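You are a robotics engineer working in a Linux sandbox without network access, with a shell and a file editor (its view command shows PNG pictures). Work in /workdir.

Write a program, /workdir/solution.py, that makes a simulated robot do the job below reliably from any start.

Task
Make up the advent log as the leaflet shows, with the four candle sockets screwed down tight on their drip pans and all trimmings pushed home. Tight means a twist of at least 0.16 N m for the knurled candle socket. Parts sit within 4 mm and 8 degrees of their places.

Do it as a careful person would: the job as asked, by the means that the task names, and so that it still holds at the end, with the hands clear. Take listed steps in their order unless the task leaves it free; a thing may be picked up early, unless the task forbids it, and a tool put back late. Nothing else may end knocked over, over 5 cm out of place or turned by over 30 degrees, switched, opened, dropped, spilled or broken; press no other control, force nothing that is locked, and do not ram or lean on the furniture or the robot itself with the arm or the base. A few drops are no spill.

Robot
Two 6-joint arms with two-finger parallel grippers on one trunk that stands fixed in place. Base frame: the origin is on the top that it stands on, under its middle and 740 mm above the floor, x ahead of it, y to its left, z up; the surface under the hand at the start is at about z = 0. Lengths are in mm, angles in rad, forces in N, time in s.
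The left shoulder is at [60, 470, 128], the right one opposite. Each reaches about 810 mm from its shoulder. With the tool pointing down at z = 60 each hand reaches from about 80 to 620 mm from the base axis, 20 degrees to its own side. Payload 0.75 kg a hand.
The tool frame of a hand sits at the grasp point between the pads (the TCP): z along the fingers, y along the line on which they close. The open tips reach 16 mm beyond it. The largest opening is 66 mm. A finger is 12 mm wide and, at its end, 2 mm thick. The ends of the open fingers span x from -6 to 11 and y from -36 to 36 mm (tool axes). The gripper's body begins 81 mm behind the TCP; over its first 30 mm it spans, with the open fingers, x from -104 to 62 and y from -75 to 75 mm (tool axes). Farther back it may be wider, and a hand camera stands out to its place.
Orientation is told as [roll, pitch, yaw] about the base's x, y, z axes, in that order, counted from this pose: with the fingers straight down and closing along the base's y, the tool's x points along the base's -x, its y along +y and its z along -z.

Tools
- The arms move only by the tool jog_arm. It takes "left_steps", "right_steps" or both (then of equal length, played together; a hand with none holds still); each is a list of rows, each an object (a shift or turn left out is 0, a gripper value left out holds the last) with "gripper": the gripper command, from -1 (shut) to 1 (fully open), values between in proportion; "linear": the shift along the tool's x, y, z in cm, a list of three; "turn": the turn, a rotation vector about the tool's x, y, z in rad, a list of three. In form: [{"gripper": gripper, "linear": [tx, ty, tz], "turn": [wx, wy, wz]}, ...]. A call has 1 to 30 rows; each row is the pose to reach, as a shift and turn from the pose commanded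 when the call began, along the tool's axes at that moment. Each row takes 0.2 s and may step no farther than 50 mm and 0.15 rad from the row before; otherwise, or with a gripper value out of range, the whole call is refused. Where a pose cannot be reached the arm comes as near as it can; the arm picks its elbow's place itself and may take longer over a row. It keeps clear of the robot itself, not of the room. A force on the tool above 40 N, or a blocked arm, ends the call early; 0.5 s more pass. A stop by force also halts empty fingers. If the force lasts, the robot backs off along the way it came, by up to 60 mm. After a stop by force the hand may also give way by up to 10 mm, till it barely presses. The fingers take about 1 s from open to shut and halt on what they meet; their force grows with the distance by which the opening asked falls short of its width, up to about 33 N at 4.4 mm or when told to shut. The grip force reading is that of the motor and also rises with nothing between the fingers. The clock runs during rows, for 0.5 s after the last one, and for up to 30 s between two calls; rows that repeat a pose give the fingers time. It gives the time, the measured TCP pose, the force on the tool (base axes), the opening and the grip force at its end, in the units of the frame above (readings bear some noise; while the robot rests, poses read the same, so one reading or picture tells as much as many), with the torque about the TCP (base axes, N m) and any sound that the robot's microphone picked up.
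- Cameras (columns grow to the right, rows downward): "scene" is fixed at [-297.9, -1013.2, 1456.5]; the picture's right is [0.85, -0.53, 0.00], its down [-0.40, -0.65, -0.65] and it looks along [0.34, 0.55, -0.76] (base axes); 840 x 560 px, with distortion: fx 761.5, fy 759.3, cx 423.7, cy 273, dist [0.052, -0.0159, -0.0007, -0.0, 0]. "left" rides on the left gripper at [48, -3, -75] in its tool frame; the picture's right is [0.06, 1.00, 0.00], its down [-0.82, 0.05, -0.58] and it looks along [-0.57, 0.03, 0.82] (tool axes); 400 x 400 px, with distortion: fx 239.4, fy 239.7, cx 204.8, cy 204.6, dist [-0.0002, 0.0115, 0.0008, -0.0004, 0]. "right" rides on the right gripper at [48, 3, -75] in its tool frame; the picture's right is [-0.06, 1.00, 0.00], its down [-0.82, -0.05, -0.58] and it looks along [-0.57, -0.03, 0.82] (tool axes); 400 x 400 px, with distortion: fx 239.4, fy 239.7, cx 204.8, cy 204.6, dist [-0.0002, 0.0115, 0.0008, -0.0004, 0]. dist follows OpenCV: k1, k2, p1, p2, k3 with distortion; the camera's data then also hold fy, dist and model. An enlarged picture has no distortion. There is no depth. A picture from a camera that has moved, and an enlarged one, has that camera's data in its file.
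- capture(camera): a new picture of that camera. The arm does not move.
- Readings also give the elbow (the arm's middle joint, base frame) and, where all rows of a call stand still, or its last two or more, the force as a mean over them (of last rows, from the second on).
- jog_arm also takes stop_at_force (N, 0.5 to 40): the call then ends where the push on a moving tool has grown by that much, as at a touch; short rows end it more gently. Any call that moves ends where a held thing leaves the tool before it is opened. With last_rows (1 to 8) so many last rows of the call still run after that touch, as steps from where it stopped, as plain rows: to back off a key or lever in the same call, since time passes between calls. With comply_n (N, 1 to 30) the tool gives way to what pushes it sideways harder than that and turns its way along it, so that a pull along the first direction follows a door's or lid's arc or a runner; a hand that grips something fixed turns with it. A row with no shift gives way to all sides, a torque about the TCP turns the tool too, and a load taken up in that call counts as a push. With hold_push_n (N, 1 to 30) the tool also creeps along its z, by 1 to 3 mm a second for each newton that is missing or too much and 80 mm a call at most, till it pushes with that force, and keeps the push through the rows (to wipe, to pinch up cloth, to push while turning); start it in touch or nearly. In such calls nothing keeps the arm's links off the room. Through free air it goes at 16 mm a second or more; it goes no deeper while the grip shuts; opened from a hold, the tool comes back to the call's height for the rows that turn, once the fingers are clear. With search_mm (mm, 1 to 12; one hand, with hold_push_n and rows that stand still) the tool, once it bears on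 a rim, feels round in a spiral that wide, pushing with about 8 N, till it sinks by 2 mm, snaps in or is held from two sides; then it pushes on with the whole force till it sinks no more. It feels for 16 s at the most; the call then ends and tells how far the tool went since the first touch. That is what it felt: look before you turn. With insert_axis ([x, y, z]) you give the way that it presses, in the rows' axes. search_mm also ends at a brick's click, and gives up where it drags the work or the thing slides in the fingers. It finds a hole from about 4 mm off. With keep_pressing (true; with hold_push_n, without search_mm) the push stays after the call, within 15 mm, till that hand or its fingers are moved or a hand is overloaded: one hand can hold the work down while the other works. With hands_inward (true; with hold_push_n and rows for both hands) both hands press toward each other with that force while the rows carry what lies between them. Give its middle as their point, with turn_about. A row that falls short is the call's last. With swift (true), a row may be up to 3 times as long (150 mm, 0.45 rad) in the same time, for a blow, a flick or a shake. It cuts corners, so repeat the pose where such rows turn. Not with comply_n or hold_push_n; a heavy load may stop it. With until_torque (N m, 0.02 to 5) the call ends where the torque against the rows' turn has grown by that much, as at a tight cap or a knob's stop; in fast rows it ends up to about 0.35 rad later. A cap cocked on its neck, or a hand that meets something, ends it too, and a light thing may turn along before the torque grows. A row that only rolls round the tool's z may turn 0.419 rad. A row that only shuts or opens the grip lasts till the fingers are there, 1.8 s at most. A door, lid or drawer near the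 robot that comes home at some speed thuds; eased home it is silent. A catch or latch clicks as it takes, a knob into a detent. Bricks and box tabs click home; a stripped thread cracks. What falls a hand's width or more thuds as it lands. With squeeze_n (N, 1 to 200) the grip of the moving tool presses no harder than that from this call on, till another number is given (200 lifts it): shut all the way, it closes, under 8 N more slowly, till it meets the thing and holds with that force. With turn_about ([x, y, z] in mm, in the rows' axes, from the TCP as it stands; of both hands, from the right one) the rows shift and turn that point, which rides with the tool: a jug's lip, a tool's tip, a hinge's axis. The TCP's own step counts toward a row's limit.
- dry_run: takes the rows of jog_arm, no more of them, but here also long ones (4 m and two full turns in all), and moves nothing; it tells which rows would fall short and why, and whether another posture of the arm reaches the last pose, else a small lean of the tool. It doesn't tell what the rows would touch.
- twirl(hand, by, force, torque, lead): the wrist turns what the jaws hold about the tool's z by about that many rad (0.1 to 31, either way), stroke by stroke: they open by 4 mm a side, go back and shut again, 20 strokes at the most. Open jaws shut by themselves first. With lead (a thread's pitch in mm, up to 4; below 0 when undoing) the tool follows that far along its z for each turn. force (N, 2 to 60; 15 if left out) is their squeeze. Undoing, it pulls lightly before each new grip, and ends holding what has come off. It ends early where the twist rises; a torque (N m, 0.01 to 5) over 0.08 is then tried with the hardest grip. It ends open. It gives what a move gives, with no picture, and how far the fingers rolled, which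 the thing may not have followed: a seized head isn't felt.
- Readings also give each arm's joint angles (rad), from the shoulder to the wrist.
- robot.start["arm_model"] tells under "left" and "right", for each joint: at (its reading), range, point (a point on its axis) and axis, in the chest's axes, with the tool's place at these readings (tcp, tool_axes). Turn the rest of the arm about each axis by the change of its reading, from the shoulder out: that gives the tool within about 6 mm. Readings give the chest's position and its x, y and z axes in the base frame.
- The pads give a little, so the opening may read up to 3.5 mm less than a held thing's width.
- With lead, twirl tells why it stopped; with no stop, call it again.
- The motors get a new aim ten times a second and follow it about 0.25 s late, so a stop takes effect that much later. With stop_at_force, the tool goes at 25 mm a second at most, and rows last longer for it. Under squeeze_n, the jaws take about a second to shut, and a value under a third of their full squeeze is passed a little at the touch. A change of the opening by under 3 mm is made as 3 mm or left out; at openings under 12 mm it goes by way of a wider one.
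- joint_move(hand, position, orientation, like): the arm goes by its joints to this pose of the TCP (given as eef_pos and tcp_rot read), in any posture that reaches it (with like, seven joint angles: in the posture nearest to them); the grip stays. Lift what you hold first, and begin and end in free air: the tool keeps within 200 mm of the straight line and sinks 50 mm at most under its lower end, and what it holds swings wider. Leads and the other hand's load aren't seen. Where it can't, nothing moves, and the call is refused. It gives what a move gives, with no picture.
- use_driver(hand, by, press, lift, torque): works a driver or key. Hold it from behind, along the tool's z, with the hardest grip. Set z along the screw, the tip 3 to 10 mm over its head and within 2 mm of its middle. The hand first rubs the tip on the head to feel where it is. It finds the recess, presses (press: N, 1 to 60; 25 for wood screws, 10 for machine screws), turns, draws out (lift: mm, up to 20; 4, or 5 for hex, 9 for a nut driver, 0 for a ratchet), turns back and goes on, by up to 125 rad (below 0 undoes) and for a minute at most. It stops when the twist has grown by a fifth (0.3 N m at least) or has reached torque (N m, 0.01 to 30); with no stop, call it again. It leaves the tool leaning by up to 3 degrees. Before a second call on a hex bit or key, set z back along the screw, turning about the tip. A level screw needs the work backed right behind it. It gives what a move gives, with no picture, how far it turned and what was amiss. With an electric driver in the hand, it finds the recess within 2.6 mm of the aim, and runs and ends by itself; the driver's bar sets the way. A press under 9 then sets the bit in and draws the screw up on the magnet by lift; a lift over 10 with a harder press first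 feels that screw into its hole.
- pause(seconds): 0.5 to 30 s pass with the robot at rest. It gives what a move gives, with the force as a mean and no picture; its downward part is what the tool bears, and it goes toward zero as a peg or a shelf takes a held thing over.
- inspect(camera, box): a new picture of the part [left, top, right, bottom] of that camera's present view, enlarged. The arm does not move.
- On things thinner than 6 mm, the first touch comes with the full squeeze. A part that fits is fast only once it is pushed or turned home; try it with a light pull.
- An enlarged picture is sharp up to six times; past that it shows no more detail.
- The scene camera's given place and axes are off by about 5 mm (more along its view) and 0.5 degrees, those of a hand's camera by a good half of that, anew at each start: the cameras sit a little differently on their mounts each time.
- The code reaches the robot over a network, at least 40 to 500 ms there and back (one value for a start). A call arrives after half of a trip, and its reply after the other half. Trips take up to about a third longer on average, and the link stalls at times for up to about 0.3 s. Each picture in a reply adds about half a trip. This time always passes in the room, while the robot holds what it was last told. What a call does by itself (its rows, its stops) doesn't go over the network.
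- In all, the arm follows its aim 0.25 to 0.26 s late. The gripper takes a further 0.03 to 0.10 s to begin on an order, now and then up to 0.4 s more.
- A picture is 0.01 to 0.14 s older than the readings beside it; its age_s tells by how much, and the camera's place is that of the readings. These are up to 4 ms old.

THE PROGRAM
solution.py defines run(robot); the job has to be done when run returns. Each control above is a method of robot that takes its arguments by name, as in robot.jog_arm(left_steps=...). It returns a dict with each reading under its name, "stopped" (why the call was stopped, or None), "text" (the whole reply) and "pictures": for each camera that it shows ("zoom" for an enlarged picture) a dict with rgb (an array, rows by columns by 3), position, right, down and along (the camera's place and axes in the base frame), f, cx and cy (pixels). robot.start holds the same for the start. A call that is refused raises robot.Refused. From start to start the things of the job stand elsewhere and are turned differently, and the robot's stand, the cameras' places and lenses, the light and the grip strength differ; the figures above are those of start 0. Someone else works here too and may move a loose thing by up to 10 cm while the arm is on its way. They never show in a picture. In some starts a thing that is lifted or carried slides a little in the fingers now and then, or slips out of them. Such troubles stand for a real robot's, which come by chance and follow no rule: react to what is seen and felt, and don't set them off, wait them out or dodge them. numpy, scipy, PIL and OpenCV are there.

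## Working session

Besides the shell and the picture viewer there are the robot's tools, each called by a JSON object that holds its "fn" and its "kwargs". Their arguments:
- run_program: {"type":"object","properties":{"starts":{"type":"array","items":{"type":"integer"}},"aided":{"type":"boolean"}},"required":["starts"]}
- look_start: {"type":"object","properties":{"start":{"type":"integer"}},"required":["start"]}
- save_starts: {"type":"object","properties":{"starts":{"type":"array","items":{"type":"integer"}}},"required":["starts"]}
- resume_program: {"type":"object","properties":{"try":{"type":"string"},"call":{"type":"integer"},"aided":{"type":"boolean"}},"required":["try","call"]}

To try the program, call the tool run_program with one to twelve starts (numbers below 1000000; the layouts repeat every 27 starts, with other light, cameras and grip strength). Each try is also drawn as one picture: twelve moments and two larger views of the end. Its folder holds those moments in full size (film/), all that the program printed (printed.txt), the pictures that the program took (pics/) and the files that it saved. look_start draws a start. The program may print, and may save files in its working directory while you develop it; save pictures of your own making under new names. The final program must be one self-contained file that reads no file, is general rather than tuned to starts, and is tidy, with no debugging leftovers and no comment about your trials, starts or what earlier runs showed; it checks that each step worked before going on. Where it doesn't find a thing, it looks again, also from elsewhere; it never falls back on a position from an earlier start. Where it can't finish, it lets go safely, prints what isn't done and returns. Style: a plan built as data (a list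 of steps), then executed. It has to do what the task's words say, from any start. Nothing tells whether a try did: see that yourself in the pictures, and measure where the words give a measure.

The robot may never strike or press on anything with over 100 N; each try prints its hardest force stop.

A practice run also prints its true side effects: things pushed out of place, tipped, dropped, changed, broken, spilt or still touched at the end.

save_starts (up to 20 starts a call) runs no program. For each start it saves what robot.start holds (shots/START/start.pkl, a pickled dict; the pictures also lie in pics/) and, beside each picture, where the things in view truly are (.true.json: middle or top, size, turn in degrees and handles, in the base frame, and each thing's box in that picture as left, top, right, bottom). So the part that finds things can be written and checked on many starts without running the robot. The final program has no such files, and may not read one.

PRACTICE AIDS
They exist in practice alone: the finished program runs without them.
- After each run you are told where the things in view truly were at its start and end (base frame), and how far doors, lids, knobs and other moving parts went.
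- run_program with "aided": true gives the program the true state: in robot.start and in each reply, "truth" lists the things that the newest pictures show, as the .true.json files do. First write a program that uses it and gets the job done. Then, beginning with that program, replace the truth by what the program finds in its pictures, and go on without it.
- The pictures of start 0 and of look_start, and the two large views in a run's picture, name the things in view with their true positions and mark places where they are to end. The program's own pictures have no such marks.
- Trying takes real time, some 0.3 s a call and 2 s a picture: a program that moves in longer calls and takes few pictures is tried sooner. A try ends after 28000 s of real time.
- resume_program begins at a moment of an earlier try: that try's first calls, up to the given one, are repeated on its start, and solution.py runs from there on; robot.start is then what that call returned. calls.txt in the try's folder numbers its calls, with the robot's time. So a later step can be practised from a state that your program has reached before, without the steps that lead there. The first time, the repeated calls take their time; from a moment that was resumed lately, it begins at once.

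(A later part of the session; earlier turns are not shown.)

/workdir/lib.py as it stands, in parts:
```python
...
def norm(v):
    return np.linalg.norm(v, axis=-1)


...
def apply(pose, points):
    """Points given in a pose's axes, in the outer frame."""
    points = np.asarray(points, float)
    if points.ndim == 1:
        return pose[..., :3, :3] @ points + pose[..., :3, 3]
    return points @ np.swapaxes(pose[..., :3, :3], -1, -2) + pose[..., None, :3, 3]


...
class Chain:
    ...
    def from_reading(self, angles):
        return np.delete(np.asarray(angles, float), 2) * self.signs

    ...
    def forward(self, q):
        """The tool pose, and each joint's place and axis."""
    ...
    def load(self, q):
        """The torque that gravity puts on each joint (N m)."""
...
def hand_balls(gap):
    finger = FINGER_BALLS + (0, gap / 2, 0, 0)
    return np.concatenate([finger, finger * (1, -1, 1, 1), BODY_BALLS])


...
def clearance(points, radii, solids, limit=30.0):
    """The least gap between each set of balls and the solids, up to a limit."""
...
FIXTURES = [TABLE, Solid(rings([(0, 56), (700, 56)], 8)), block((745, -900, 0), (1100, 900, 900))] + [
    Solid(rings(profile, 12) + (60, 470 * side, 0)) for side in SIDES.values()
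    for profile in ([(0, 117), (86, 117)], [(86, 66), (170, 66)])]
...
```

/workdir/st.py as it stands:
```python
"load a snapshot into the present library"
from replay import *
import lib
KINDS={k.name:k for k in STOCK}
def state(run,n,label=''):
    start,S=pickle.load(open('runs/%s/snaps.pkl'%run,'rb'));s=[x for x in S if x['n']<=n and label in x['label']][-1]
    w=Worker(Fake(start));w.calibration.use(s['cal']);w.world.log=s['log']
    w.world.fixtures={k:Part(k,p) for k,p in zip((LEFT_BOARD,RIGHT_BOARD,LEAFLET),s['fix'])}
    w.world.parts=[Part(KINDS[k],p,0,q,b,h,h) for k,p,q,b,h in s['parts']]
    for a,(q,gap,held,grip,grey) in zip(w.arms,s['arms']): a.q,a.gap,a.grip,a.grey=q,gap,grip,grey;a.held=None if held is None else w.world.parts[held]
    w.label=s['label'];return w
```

```bash
cd /workdir && grep -h -B3 "robot's body\|robot itself" runs/02[1-7]_*/log.txt | grep -E "body|itself" | cut -c1-230 | head; cat > y2.py <<'E'
from st import *
import glob
np.set_printoptions(precision=2,suppress=True,linewidth=170)
w=state('027_start51',1000);A={a.name:a for a in w.arms}
def gaps(a,q,gap):
    tool,places,axes=a.told.forward(q);b=hand_balls(gap);P=apply(tool,b[:,:3])
    own=FIXTURES[3:5] if a.side>0 else FIXTURES[5:7]
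    t=np.linspace(0,1,12)[:,None];U=places[1]*(1-t)+places[2]*t
    return [clearance(P[None],b[:,3],[s],200.)[0] for s in own]+[(norm(P[:,None]-U)-b[:,3:]).min(),q[2]]
bad=[];good=[]
for f in sorted(glob.glob('runs/027_*/rec.pkl')+glob.glob('runs/021_*/rec.pkl')):
    start,log=pickle.load(open(f,'rb'))
    for name,k,r,tag,n in log:
        if isinstance(r,dict) and 'left_joint angles' in r:
            for s in A:
                if s+'_steps' in k or k.get('hand')==s:
                    q=A[s].chain.from_reading(r[s+'_joint angles'])
                    if q[2]>2.2:
                        g=gaps(A[s],q,r[s+'_finger_gap'])
                        if 'body' in str(r['stopped']) or 'itself' in str(r['stopped']): bad.append(g);print(f[5:16],n,tag,q,np.array(g),str(r['stopped'])[:90])
                        else: good.append(g)
good=np.array(good)
for c in range(3): print(good[np.argsort(good[:,c])[:6]].round(1).tolist())
print(np.sort(good[:,3])[-8:],A['left'].chain.high)
E
python3 y2.py
```

```text
[[-10.6, 8.5, 75.1, 2.7], [-10.4, 13.6, 82.9, 2.6], [-8.7, 37.7, 101.6, 2.8], [-8.4, 37.6, 101.5, 2.8], [-8.0, 17.9, 85.7, 2.6], [-7.7, 18.1, 85.9, 2.6]]
[[13.4, 6.8, 86.0, 2.6], [-6.4, 8.0, 74.6, 2.7], [-5.9, 8.5, 75.1, 2.7], [-10.6, 8.5, 75.1, 2.7], [13.6, 8.6, 87.2, 2.6], [20.3, 8.8, 86.3, 2.6]]
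[[104.7, 20.7, 59.4, 2.4], [105.1, 21.1, 59.6, 2.4], [104.9, 20.9, 59.7, 2.4], [104.9, 20.9, 59.7, 2.4], [104.9, 20.9, 59.7, 2.4], [104.9, 20.9, 59.7, 2.4]]
[2.86 2.86 2.86 2.87 2.9  2.91 2.92 2.93] [3.05 1.22 3.11 3.05 2.2  3.05]
```

```bash
cd /workdir && grep -H -E "meet|REFUSED" runs/027_*/log.txt | grep -v 'found no way' | cut -c1-260 | head -8; grep -h TROUBLE runs/027_*/log.txt | sed -E 's/^[0-9]+ [0-9]+s +//; s/row [0-9]+//; s/(left|right)//g' | cut -c1-110 | sort | uniq -c | sort -rn | head -20
```

```text
      4 TROUBLE the  arm stopped in  ( hand): the held thing  the tool; the commanded pose is now the measured one
      3 TROUBLE the fingers missed the socket
      2 TROUBLE the fingers have lost the socket
      2 TROUBLE the  arm cannot reach there
      2 TROUBLE no socket to be seen
      1 TROUBLE the tree sits too askew in the fingers
      1 TROUBLE the tree finds no way in
      1 TROUBLE the star finds no way in
      1 TROUBLE the socket has slipped out of the fingers
      1 TROUBLE the poinsettia sits too askew in the fingers
      1 TROUBLE the pine cone sits too askew in the fingers
      1 TROUBLE the pine cone finds no way in
      1 TROUBLE the fingers missed the tree
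      1 TROUBLE the fingers missed the drip pan
      1 TROUBLE the candle finds no way in
      1 TROUBLE the bauble sits too askew in the fingers
```

```bash
cd /workdir && grep -H -E "meet" runs/02*/log.txt | cut -c1-260 | head -8; grep -H -B4 -E "cannot reach|missed the (socket|tree|drip)|askew" runs/027_*/log.txt | grep -v ' reg ' | sed 's/runs.027_start//; s/.log.txt//' | cut -c1-170 | head -60
```

```text
27-784 1469s   grip miss [0.5 0.  1. ] gap 28.1 of 29.6 F [-4.6 -2.4 -0.4]
27-785 1471s   lifted [ 0.2 -0.7 26.7] gap 28.1 F [-0.8  0.2 -5.5]
27-794 1483s   observe bauble [326.9 188.7  93.5] t30 q0.12 foot change [-18.1 -10.7   6.1] axis change 29.5 at [-18.6 -10.4  20.6]
27:794 1483s  TROUBLE the bauble sits too askew in the fingers
--
33-221 385s  sight drip pan [556.8 278.2   6.1] t0 q0.33 -> drip pan [556.6 277.4   3.7] t0 q0.44
33-221 385s  hop left pitch 0 w 54 cost 0.1+0.1 [385.5 163.3  36. ] 0.0 final
33-225 391s   pre [-0.3  0.1  0.4] q 0.50 bias -2.5
33-229 398s   grip miss [0.2 0.5 1.2] gap 4.5 of 54 F [-1.   0.2  3.5]
33:229 398s  TROUBLE the fingers missed the drip pan
--
37-792 1540s   observe pine cone [329.  119.5  66.9] t8 q0.13 foot change [-6.8 13.4 -7.8] axis change 8.9 at [ -2.8  11.1 -14.3]
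37-798 1550s   observe pine cone [331.7 112.9  97.6] t34 q0.07 foot change [-6.9 10.1 12.8] axis change 25.7 at [-11.7  22.6  23.8]
37:798 1550s  TROUBLE the left arm cannot reach there
--
44-1309 2427s   grip miss [-0.6 -0.2 -2.1] gap 35.4 of 35.0 F [-4.1 -1.6 -0.8]
44-1310 2430s   lifted [-0.5 -0.1 23.8] gap 35.4 F [-0.1  0.7 -6.5]
44-1322 2448s   observe pine cone [325.6 -88.7  94.7] t2 q0.09 foot change [-0.6 -0.2 -1.5] axis change 1.6 at [-0.  -0.3 12.6]
44:1322 2448s  TROUBLE the pine cone sits too askew in the fingers
--
49-909 1469s  sight socket [207.2 365.6  26.5] t95 q0.08 -> socket [203.6 378.7  12.9] t89 q0.49
49-909 1469s  hop left pitch -75 w 27 cost 0.6+0.3 [331.  129.7  35.7] 0.0 
49-913 1474s   pre [ 0.1 -0.5  0.5] q 0.60 bias -1.0
49-917 1479s   grip miss [-3.3 -6.7 21.5] gap 0.0 of 27.4 F [ 0.2 -0.5 -7.2]
49:917 1479s  TROUBLE the fingers missed the socket
49-926 1492s  sight socket [203.6 378.7  13.9] t89 q0.49 -> socket [203.7 378.8  12.9] t89 q0.54
49-926 1492s  hop left pitch 60 w 27 cost 0.6+0.4 [331.  129.7  35.7] 0.0 
49-930 1499s   pre [-0.3 -1.  -0.3] q 0.50 bias -1.0
49-934 1505s   grip miss [-11.5 -11.9  27.5] gap 0.0 of 27.4 F [ 1.1  1.1 -5. ]
49:934 1505s  TROUBLE the fingers missed the socket
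49-943 1518s  sight socket [203.7 378.8  13.9] t89 q0.54 -> socket [203.5 378.6  13. ] t89 q0.56
49-943 1518s  hop left pitch -68 w 27 cost 1.1+0.3 [331.  129.7  35.7] 0.0 
49-947 1526s   pre [ 0.3 -0.5 -0.1] q 0.61 bias -0.5
49-951 1532s   grip miss [-10.1 -10.1  27. ] gap 0.0 of 27.4 F [ 1.3 -1.  -5.5]
49:951 1532s  TROUBLE the fingers missed the socket
--
49-2229 3603s   observe pine cone [349.7 125.1  78.5] t28 q0.23 foot change [-10.3  11.5   3.4] axis change 28.9 at [-7.5 10.2  2.2]
49-2235 3612s   observe pine cone [351.  126.3  86. ] t29 q0.18 foot change [ 1.4  2.2 -1.3] axis change 1.3 at [-5.8 12.3  9.8]
49:2235 3612s  TROUBLE the left arm cannot reach there
--
49-2477 4033s  sight tree [ 479.9 -228.8   20.7] t105 q0.24 -> tree [ 479.7 -228.    12.9] t105 q0.34
49-2477 4033s  hop right pitch -82 w 32 cost 1.2+0.4 [341.6  22.6  24.9] 0.0 
49-2482 4043s   pre [ 0.2 -0.3  0.8] q 0.39 bias -7.5
49-2486 4050s   grip miss [ 4.4 -0.6 13.9] gap 0.0 of 32.0 F [ 0.8 -0.6  1.3]
49:2486 4050s  TROUBLE the fingers missed the tree
--
49-3303 5456s   observe poinsettia [347.2  20.1  76. ] t8 q0.18 foot change [ 4.8  2.9 -0.3] axis change 7.8 at [ 5.4  2.7 -1.5]
49-3308 5463s   observe poinsettia [346.4  19.4  89.8] t11 q0.20 foot change [-0.2  1.8 -0.5] axis change 2.8 at [ 5.   4.1 12.6]
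49:3308 5463s  TROUBLE the poinsettia sits too askew in the fingers
--
51-965 1643s   grip miss [0.6 0.2 0.4] gap 31.0 of 32.0 F [-3.1 -1.8 -0.3]
51-966 1646s   lifted [-0.2 -0.1 24.7] gap 31.0 F [-1.6  0.3 -5.6]
51-975 1659s   observe tree [419.5 108.6 106.4] t1 q0.31 foot change [-0.4 -1.6  6.1] axis change 0.6 at [-1.  -3.7 16.1]
51:975 1659s  TROUBLE the tree sits too askew in the fingers
```

```bash
cd /workdir && sed -i "s/if 'body' in str(r\['stopped'\]) or 'itself' in str(r\['stopped'\]): bad.append(g);print(f\[5:16\],n,tag,q,np.array(g),str(r\['stopped'\])\[:90\])/if 'meet' in r['text']: bad.append(g);print(f[5:16],n,tag,q,np.array(g),r[s+'_finger_gap'],r['text'][r['text'].index('meet')-60:][:110].replace(chr(10),' '))/; s/if q\[2\]>2.2:/if q[2]>2.2 or 'meet' in r['text']:/" y2.py && python3 y2.py | cut -c1-260
```

```text
021_start0/ 619 pick socket [-0.45 -0.55  2.72 -0.03  0.94  0.32] [-0.93 20.78 84.67  2.72] 40.9 proached as far as the arm can: row 4 (row 4: the arm would meet the robot's body; short by 5.0 mm and 0.0 rad
021_start0/ 620 pick socket [-0.45 -0.54  2.73 -0.03  0.94  0.33] [-1.13 20.72 84.61  2.73] 40.9 proached as far as the arm can: row 2 (row 2: the arm would meet the robot's body; short by 4.0 mm and 0.0 rad
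021_start0/ 1270 pick poinsettia [ 0.67 -0.65  2.63  0.04  1.14  0.49] [-0.23 26.38 99.16  2.63] 63.3 proached as far as the arm can: row 1 (row 1: the arm would meet the robot's body; short by 5.0 mm and 0.0 rad
021_start0/ 1271 pick poinsettia [ 0.68 -0.65  2.63  0.04  1.13  0.5 ] [-0.05 26.69 98.97  2.63] 63.3 oached as far as the arm can: row 10 (row 10: the arm would meet the robot's body; short by 7.0 mm and 0.0 rad
021_start0/ 1279 pick poinsettia [ 1.41 -0.68  2.65 -0.34  1.3   1.09] [ 1.28 15.32 85.24  2.65] 63.3 proached as far as the arm can: row 4 (row 4: the arm would meet the robot's body; short by 5.0 mm and 0.0 rad
021_start0/ 1281 pick poinsettia [ 1.38 -0.68  2.65 -0.34  1.3   1.08] [ 1.03 15.63 85.54  2.65] 63.3 proached as far as the arm can: row 2 (row 2: the arm would meet the robot's body; short by 7.0 mm and 0.017 r
021_start0/ 1291 pick poinsettia [ 0.6  -0.47  2.62  0.1   1.09  0.41] [  0.34  40.95 107.3    2.62] 63.3 proached as far as the arm can: row 4 (row 4: the arm would meet the robot's body; short by 6.0 mm and 0.0 rad
021_start0/ 1292 pick poinsettia [ 0.6  -0.46  2.62  0.1   1.09  0.41] [ -0.09  40.69 106.9    2.62] 63.3 proached as far as the arm can: row 2 (row 2: the arm would meet the robot's body; short by 4.0 mm and 0.0 rad
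021_start0/ 1321 pick poinsettia [ 1.68 -0.54  2.65 -0.44  1.38  1.35] [ 2.04 10.91 81.51  2.65] 63.3 proached as far as the arm can: row 5 (row 5: the arm would meet the robot's body; short by 12.0 mm and 0.0 ra
021_start0/ 1323 pick poinsettia [ 1.65 -0.54  2.66 -0.46  1.36  1.33] [ 0.76 13.05 82.66  2.66] 63.3 proached as far as the arm can: row 2 (row 2: the arm would meet the robot's body; short by 7.0 mm and 0.0 rad
021_start0/ 1334 pick poinsettia [ 0.73 -0.26  2.54  0.04  1.15 -2.53] [ 2.12 25.28 93.1   2.54] 63.3 proached as far as the arm can: row 3 (row 3: the arm would meet the robot's body; short by 4.0 mm and 0.0 rad
021_start0/ 1406 pick poinsettia [ 1.69 -0.51  2.64 -0.45  1.38  1.4 ] [ 2.14 11.64 82.4   2.64] 63.7 proached as far as the arm can: row 5 (row 5: the arm would meet the robot's body; short by 9.0 mm and 0.0 rad
021_start0/ 1408 pick poinsettia [ 1.67 -0.51  2.65 -0.46  1.37  1.4 ] [ 0.33 12.34 82.52  2.65] 63.7 proached as far as the arm can: row 2 (row 2: the arm would meet the robot's body; short by 13.0 mm and 0.0 ra
021_start0/ 1416 pick poinsettia [ 0.88 -0.81  2.63 -0.07  1.21  0.84] [ 1.94 11.78 84.65  2.63] 63.7 proached as far as the arm can: row 4 (row 4: the arm would meet the robot's body; short by 9.0 mm and 0.0 rad
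021_start0/ 1418 pick poinsettia [ 0.86 -0.81  2.63 -0.07  1.2   0.82] [ 0.83 12.74 85.76  2.63] 63.7 proached as far as the arm can: row 3 (row 3: the arm would meet the robot's body; short by 15.0 mm and 0.0 ra
021_start0/ 1428 pick poinsettia [ 0.61 -0.49  2.58  0.1   1.14  0.54] [  1.39  42.66 109.67   2.58] 63.7 proached as far as the arm can: row 2 (row 2: the arm would meet the robot's body; short by 10.0 mm and 0.0 ra
021_start0/ 1429 pick poinsettia [ 0.61 -0.49  2.58  0.11  1.15  0.53] [  0.97  42.38 109.33   2.58] 63.7 proached as far as the arm can: row 6 (row 6: the arm would meet the robot's body; short by 5.0 mm and 0.0 rad
021_start0/ 1437 pick poinsettia [ 1.67 -0.55  2.65 -0.45  1.37  1.33] [ 2.38 11.66 81.94  2.65] 63.7 proached as far as the arm can: row 5 (row 5: the arm would meet the robot's body; short by 12.0 mm and 0.0 ra
021_start0/ 1439 pick poinsettia [ 1.64 -0.55  2.67 -0.47  1.36  1.31] [-0.03 13.67 82.9   2.67] 63.7 proached as far as the arm can: row 2 (row 2: the arm would meet the robot's body; short by 10.0 mm and 0.0 ra
021_start0/ 1450 pick poinsettia [ 0.73 -0.27  2.54  0.04  1.15 -2.52] [ 1.86 25.34 93.32  2.54] 63.7 proached as far as the arm can: row 2 (row 2: the arm would meet the robot's body; short by 6.0 mm and 0.0 rad
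021_start0/ 1482 pick poinsettia [ 0.95 -0.25  2.56 -0.14  1.15 -2.32] [ 1.6  23.96 89.59  2.56] 63.7 proached as far as the arm can: row 4 (row 4: the arm would meet the robot's body; short by 4.0 mm and 0.0 rad
021_start0/ 1498 pick poinsettia [ 0.61 -0.47  2.69  0.07  0.98  0.24] [-0.84 27.62 91.44  2.69] 64.0 proached as far as the arm can: row 5 (row 5: the arm would meet the robot's body; short by 7.0 mm and 0.0 rad
021_start11 1609 pick tree [ 0.29 -0.44  2.76  0.55  0.76  1.59] [-6.98 29.3  94.47  2.76] 24.0 proached as far as the arm can: row 6 (row 6: the arm would meet the robot's body; short by 4.0 mm and 0.0 rad
021_start11 1625 pick tree [ 1.26 -0.39  2.82 -0.89  0.8   0.68] [  1.44  43.17 110.82   2.82] 29.0 proached as far as the arm can: row 5 (row 5: the arm would meet the robot's body; short by 3.0 mm and 0.0 rad
021_start2/ 659 pick socket [-0.44 -0.69  2.65  0.17  1.24 -0.9 ] [-7.5  18.33 86.2   2.65] 41.4 proached as far as the arm can: row 6 (row 6: the arm would meet the robot's body; short by 5.0 mm and 0.0 rad
021_start2/ 661 pick socket [-0.44 -0.69  2.65  0.17  1.23 -0.9 ] [-7.72 18.12 85.92  2.65] 41.4 proached as far as the arm can: row 1 (row 1: the arm would meet the robot's body; short by 6.0 mm and 0.0 rad
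021_start2/ 675 pick socket [ 0.35 -0.29  2.66 -0.31  1.03  0.14] [ 6.01 32.75 98.92  2.66] 41.4 proached as far as the arm can: row 6 (row 6: the arm would meet the robot's body; short by 5.0 mm and 0.0 rad
021_start4/ 473 sight socket [-1.45 -0.18  2.45  0.36  1.61 -0.09] [ -2.54  39.14 108.23   2.45] 41.2 oached as far as the arm can: row 10 (row 10: the arm would meet the robot's body; short by 5.0 mm and 0.017 r
021_start4/ 498 pick socket [-1.18 -0.4   2.58  0.37  1.36 -1.08] [ -0.63  34.77 101.64   2.58] 36.0 proached as far as the arm can: row 1 (row 1: the arm would meet the robot's body; short by 6.0 mm and 0.0 rad
021_start4/ 500 pick socket [-1.18 -0.4   2.58  0.37  1.36 -1.08] [ -0.77  34.3  101.11   2.58] 36.0 proached as far as the arm can: row 1 (row 1: the arm would meet the robot's body; short by 7.0 mm and 0.0 rad
021_start4/ 501 pick socket [-1.18 -0.4   2.58  0.36  1.36 -1.09] [ -1.14  34.87 101.63   2.58] 36.0 oached as far as the arm can: row 14 (row 14: the arm would meet the robot's body; short by 6.0 mm and 0.0 rad
021_start4/ 515 pick socket [-1.17 -0.37  2.71  0.51  1.16 -1.17] [-2.77 20.79 88.55  2.71] 29.8 proached as far as the arm can: row 4 (row 4: the arm would meet the robot's body; short by 9.0 mm and 0.0 rad
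021_start4/ 516 pick socket [-1.17 -0.37  2.71  0.51  1.16 -1.17] [-2.95 20.76 88.55  2.71] 29.8 proached as far as the arm can: row 3 (row 3: the arm would meet the robot's body; short by 4.0 mm and 0.0 rad
021_start7/ 650 pick socket [-1.99 -0.29  2.75  0.79  1.08 -2.44] [-1.95 17.31 83.28  2.75] 41.1 proached as far as the arm can: row 2 (row 2: the arm would meet the robot's body; short by 12.0 mm and 0.0 ra
021_start7/ 651 pick socket [-2.06 -0.33  2.73  0.73  1.16 -2.42] [-6.42  8.01 74.55  2.73] 41.1 proached as far as the arm can: row 1 (row 1: the arm would meet the robot's body; short by 5.0 mm and 0.0 rad
021_start7/ 662 pick socket [-2.17  0.05  2.61  0.76  1.34 -2.52] [ 5.22 34.82 98.48  2.61] 41.1 oached as far as the arm can: row 26 (row 26: the arm would meet the robot's body; short by 1.0 mm and 0.052 r
021_start7/ 663 pick socket [-2.17  0.05  2.61  0.76  1.33 -2.52] [ 4.87 34.37 98.13  2.61] 41.1 proached as far as the arm can: row 1 (row 1: the arm would meet the robot's body; short by 13.0 mm and 0.035 
021_start7/ 665 pick socket [-2.1   0.04  2.61  0.78  1.31 -2.48] [  6.96  35.08 101.44   2.61] 41.1 proached as far as the arm can: row 2 (row 2: the arm would meet the robot's body; short by 4.0 mm and 0.0 rad
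021_start7/ 666 pick socket [-2.03  0.02  2.63  0.82  1.28 -2.46] [  7.73  32.63 101.1    2.63] 41.1 oached as far as the arm can: row 12 (row 12: the arm would meet the robot's body; short by 5.0 mm and 0.0 rad
021_start7/ 680 pick socket [-1.43 -0.36  2.74  0.55  0.72  1.38] [  0.46  32.19 101.61   2.74] 41.1 proached as far as the arm can: row 3 (row 3: the arm would meet the robot's body; short by 7.0 mm and 0.0 rad
021_start7/ 1783 pick poinsettia [ 1.38 -0.61  2.85 -0.65  0.8   1.26] [-1.21 28.1  96.72  2.85] 64.0 proached as far as the arm can: row 2 (row 2: the arm would meet the robot's body; short by 5.0 mm and 0.0 rad
021_start7/ 1799 pick poinsettia [ 1.41 -0.6   2.85 -0.65  0.82  1.29] [-0.74 28.41 96.62  2.85] 64.1 proached as far as the arm can: row 2 (row 2: the arm would meet the robot's body; short by 5.0 mm and 0.0 rad
021_start7/ 2469 pick poinsettia [ 1.5  -0.55  2.83 -0.73  0.89  1.22] [ 0.12 24.18 92.8   2.83] 63.9 proached as far as the arm can: row 2 (row 2: the arm would meet the robot's body; short by 5.0 mm and 0.0 rad
021_start7/ 2581 pick poinsettia [ 1.66 -0.39  2.81 -0.84  0.99  1.72] [ -8.74  37.73 101.63   2.81] 59.4 proached as far as the arm can: row 2 (row 2: the arm would meet the robot's body; short by 6.0 mm and 0.0 rad
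027_start49 914 pick socket [-0.96 -0.3   2.59  0.34  1.1   1.49] [ 6.97 32.11 96.53  2.59] 41.6 proached as far as the arm can: row 4 (row 4: the arm would meet the robot's body; short by 5.0 mm and 0.0 rad
027_start49 915 pick socket [-0.96 -0.29  2.59  0.34  1.09  1.49] [ 6.23 31.47 95.66  2.59] 41.6 proached as far as the arm can: row 3 (row 3: the arm would meet the robot's body; short by 6.0 mm and 0.0 rad
027_start49 931 pick socket [-1.27 -0.27  2.62  0.56  1.19 -2.05] [ 4.14 29.26 94.61  2.62] 41.1 proached as far as the arm can: row 4 (row 4: the arm would meet the robot's body; short by 10.0 mm and 0.017 
027_start49 932 pick socket [-1.27 -0.27  2.62  0.56  1.19 -2.05] [ 4.22 29.39 94.66  2.62] 41.1 proached as far as the arm can: row 4 (row 4: the arm would meet the robot's body; short by 5.0 mm and 0.0 rad
027_start49 948 pick socket [-1.16 -0.29  2.6   0.45  1.16  1.26] [ 3.94 26.35 92.38  2.6 ] 41.0 proached as far as the arm can: row 4 (row 4: the arm would meet the robot's body; short by 9.0 mm and 0.0 rad
027_start49 949 pick socket [-1.15 -0.29  2.6   0.45  1.16  1.26] [ 3.29 25.87 91.83  2.6 ] 40.8 proached as far as the arm can: row 3 (row 3: the arm would meet the robot's body; short by 5.0 mm and 0.0 rad
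[[-10.6, 8.5, 75.1, 2.7], [-10.4, 13.6, 82.9, 2.6], [-8.4, 37.6, 101.5, 2.8], [-8.0, 17.9, 85.7, 2.6], [-6.5, 26.9, 92.0, 2.8], [-5.9, 8.5, 75.1, 2.7]]
[[13.4, 6.8, 86.0, 2.6], [-5.9, 8.5, 75.1, 2.7], [-10.6, 8.5, 75.1, 2.7], [13.6, 8.6, 87.2, 2.6], [20.3, 8.8, 86.3, 2.6], [31.1, 9.6, 85.8, 2.6]]
[[104.7, 20.7, 59.4, 2.4], [105.1, 21.1, 59.6, 2.4], [104.9, 20.9, 59.7, 2.4], [104.9, 20.9, 59.7, 2.4], [104.9, 20.9, 59.7, 2.4], [104.9, 20.9, 59.7, 2.4]]
[2.86 2.86 2.86 2.87 2.9  2.91 2.92 2.93] [3.05 1.22 3.11 3.05 2.2  3.05]
```

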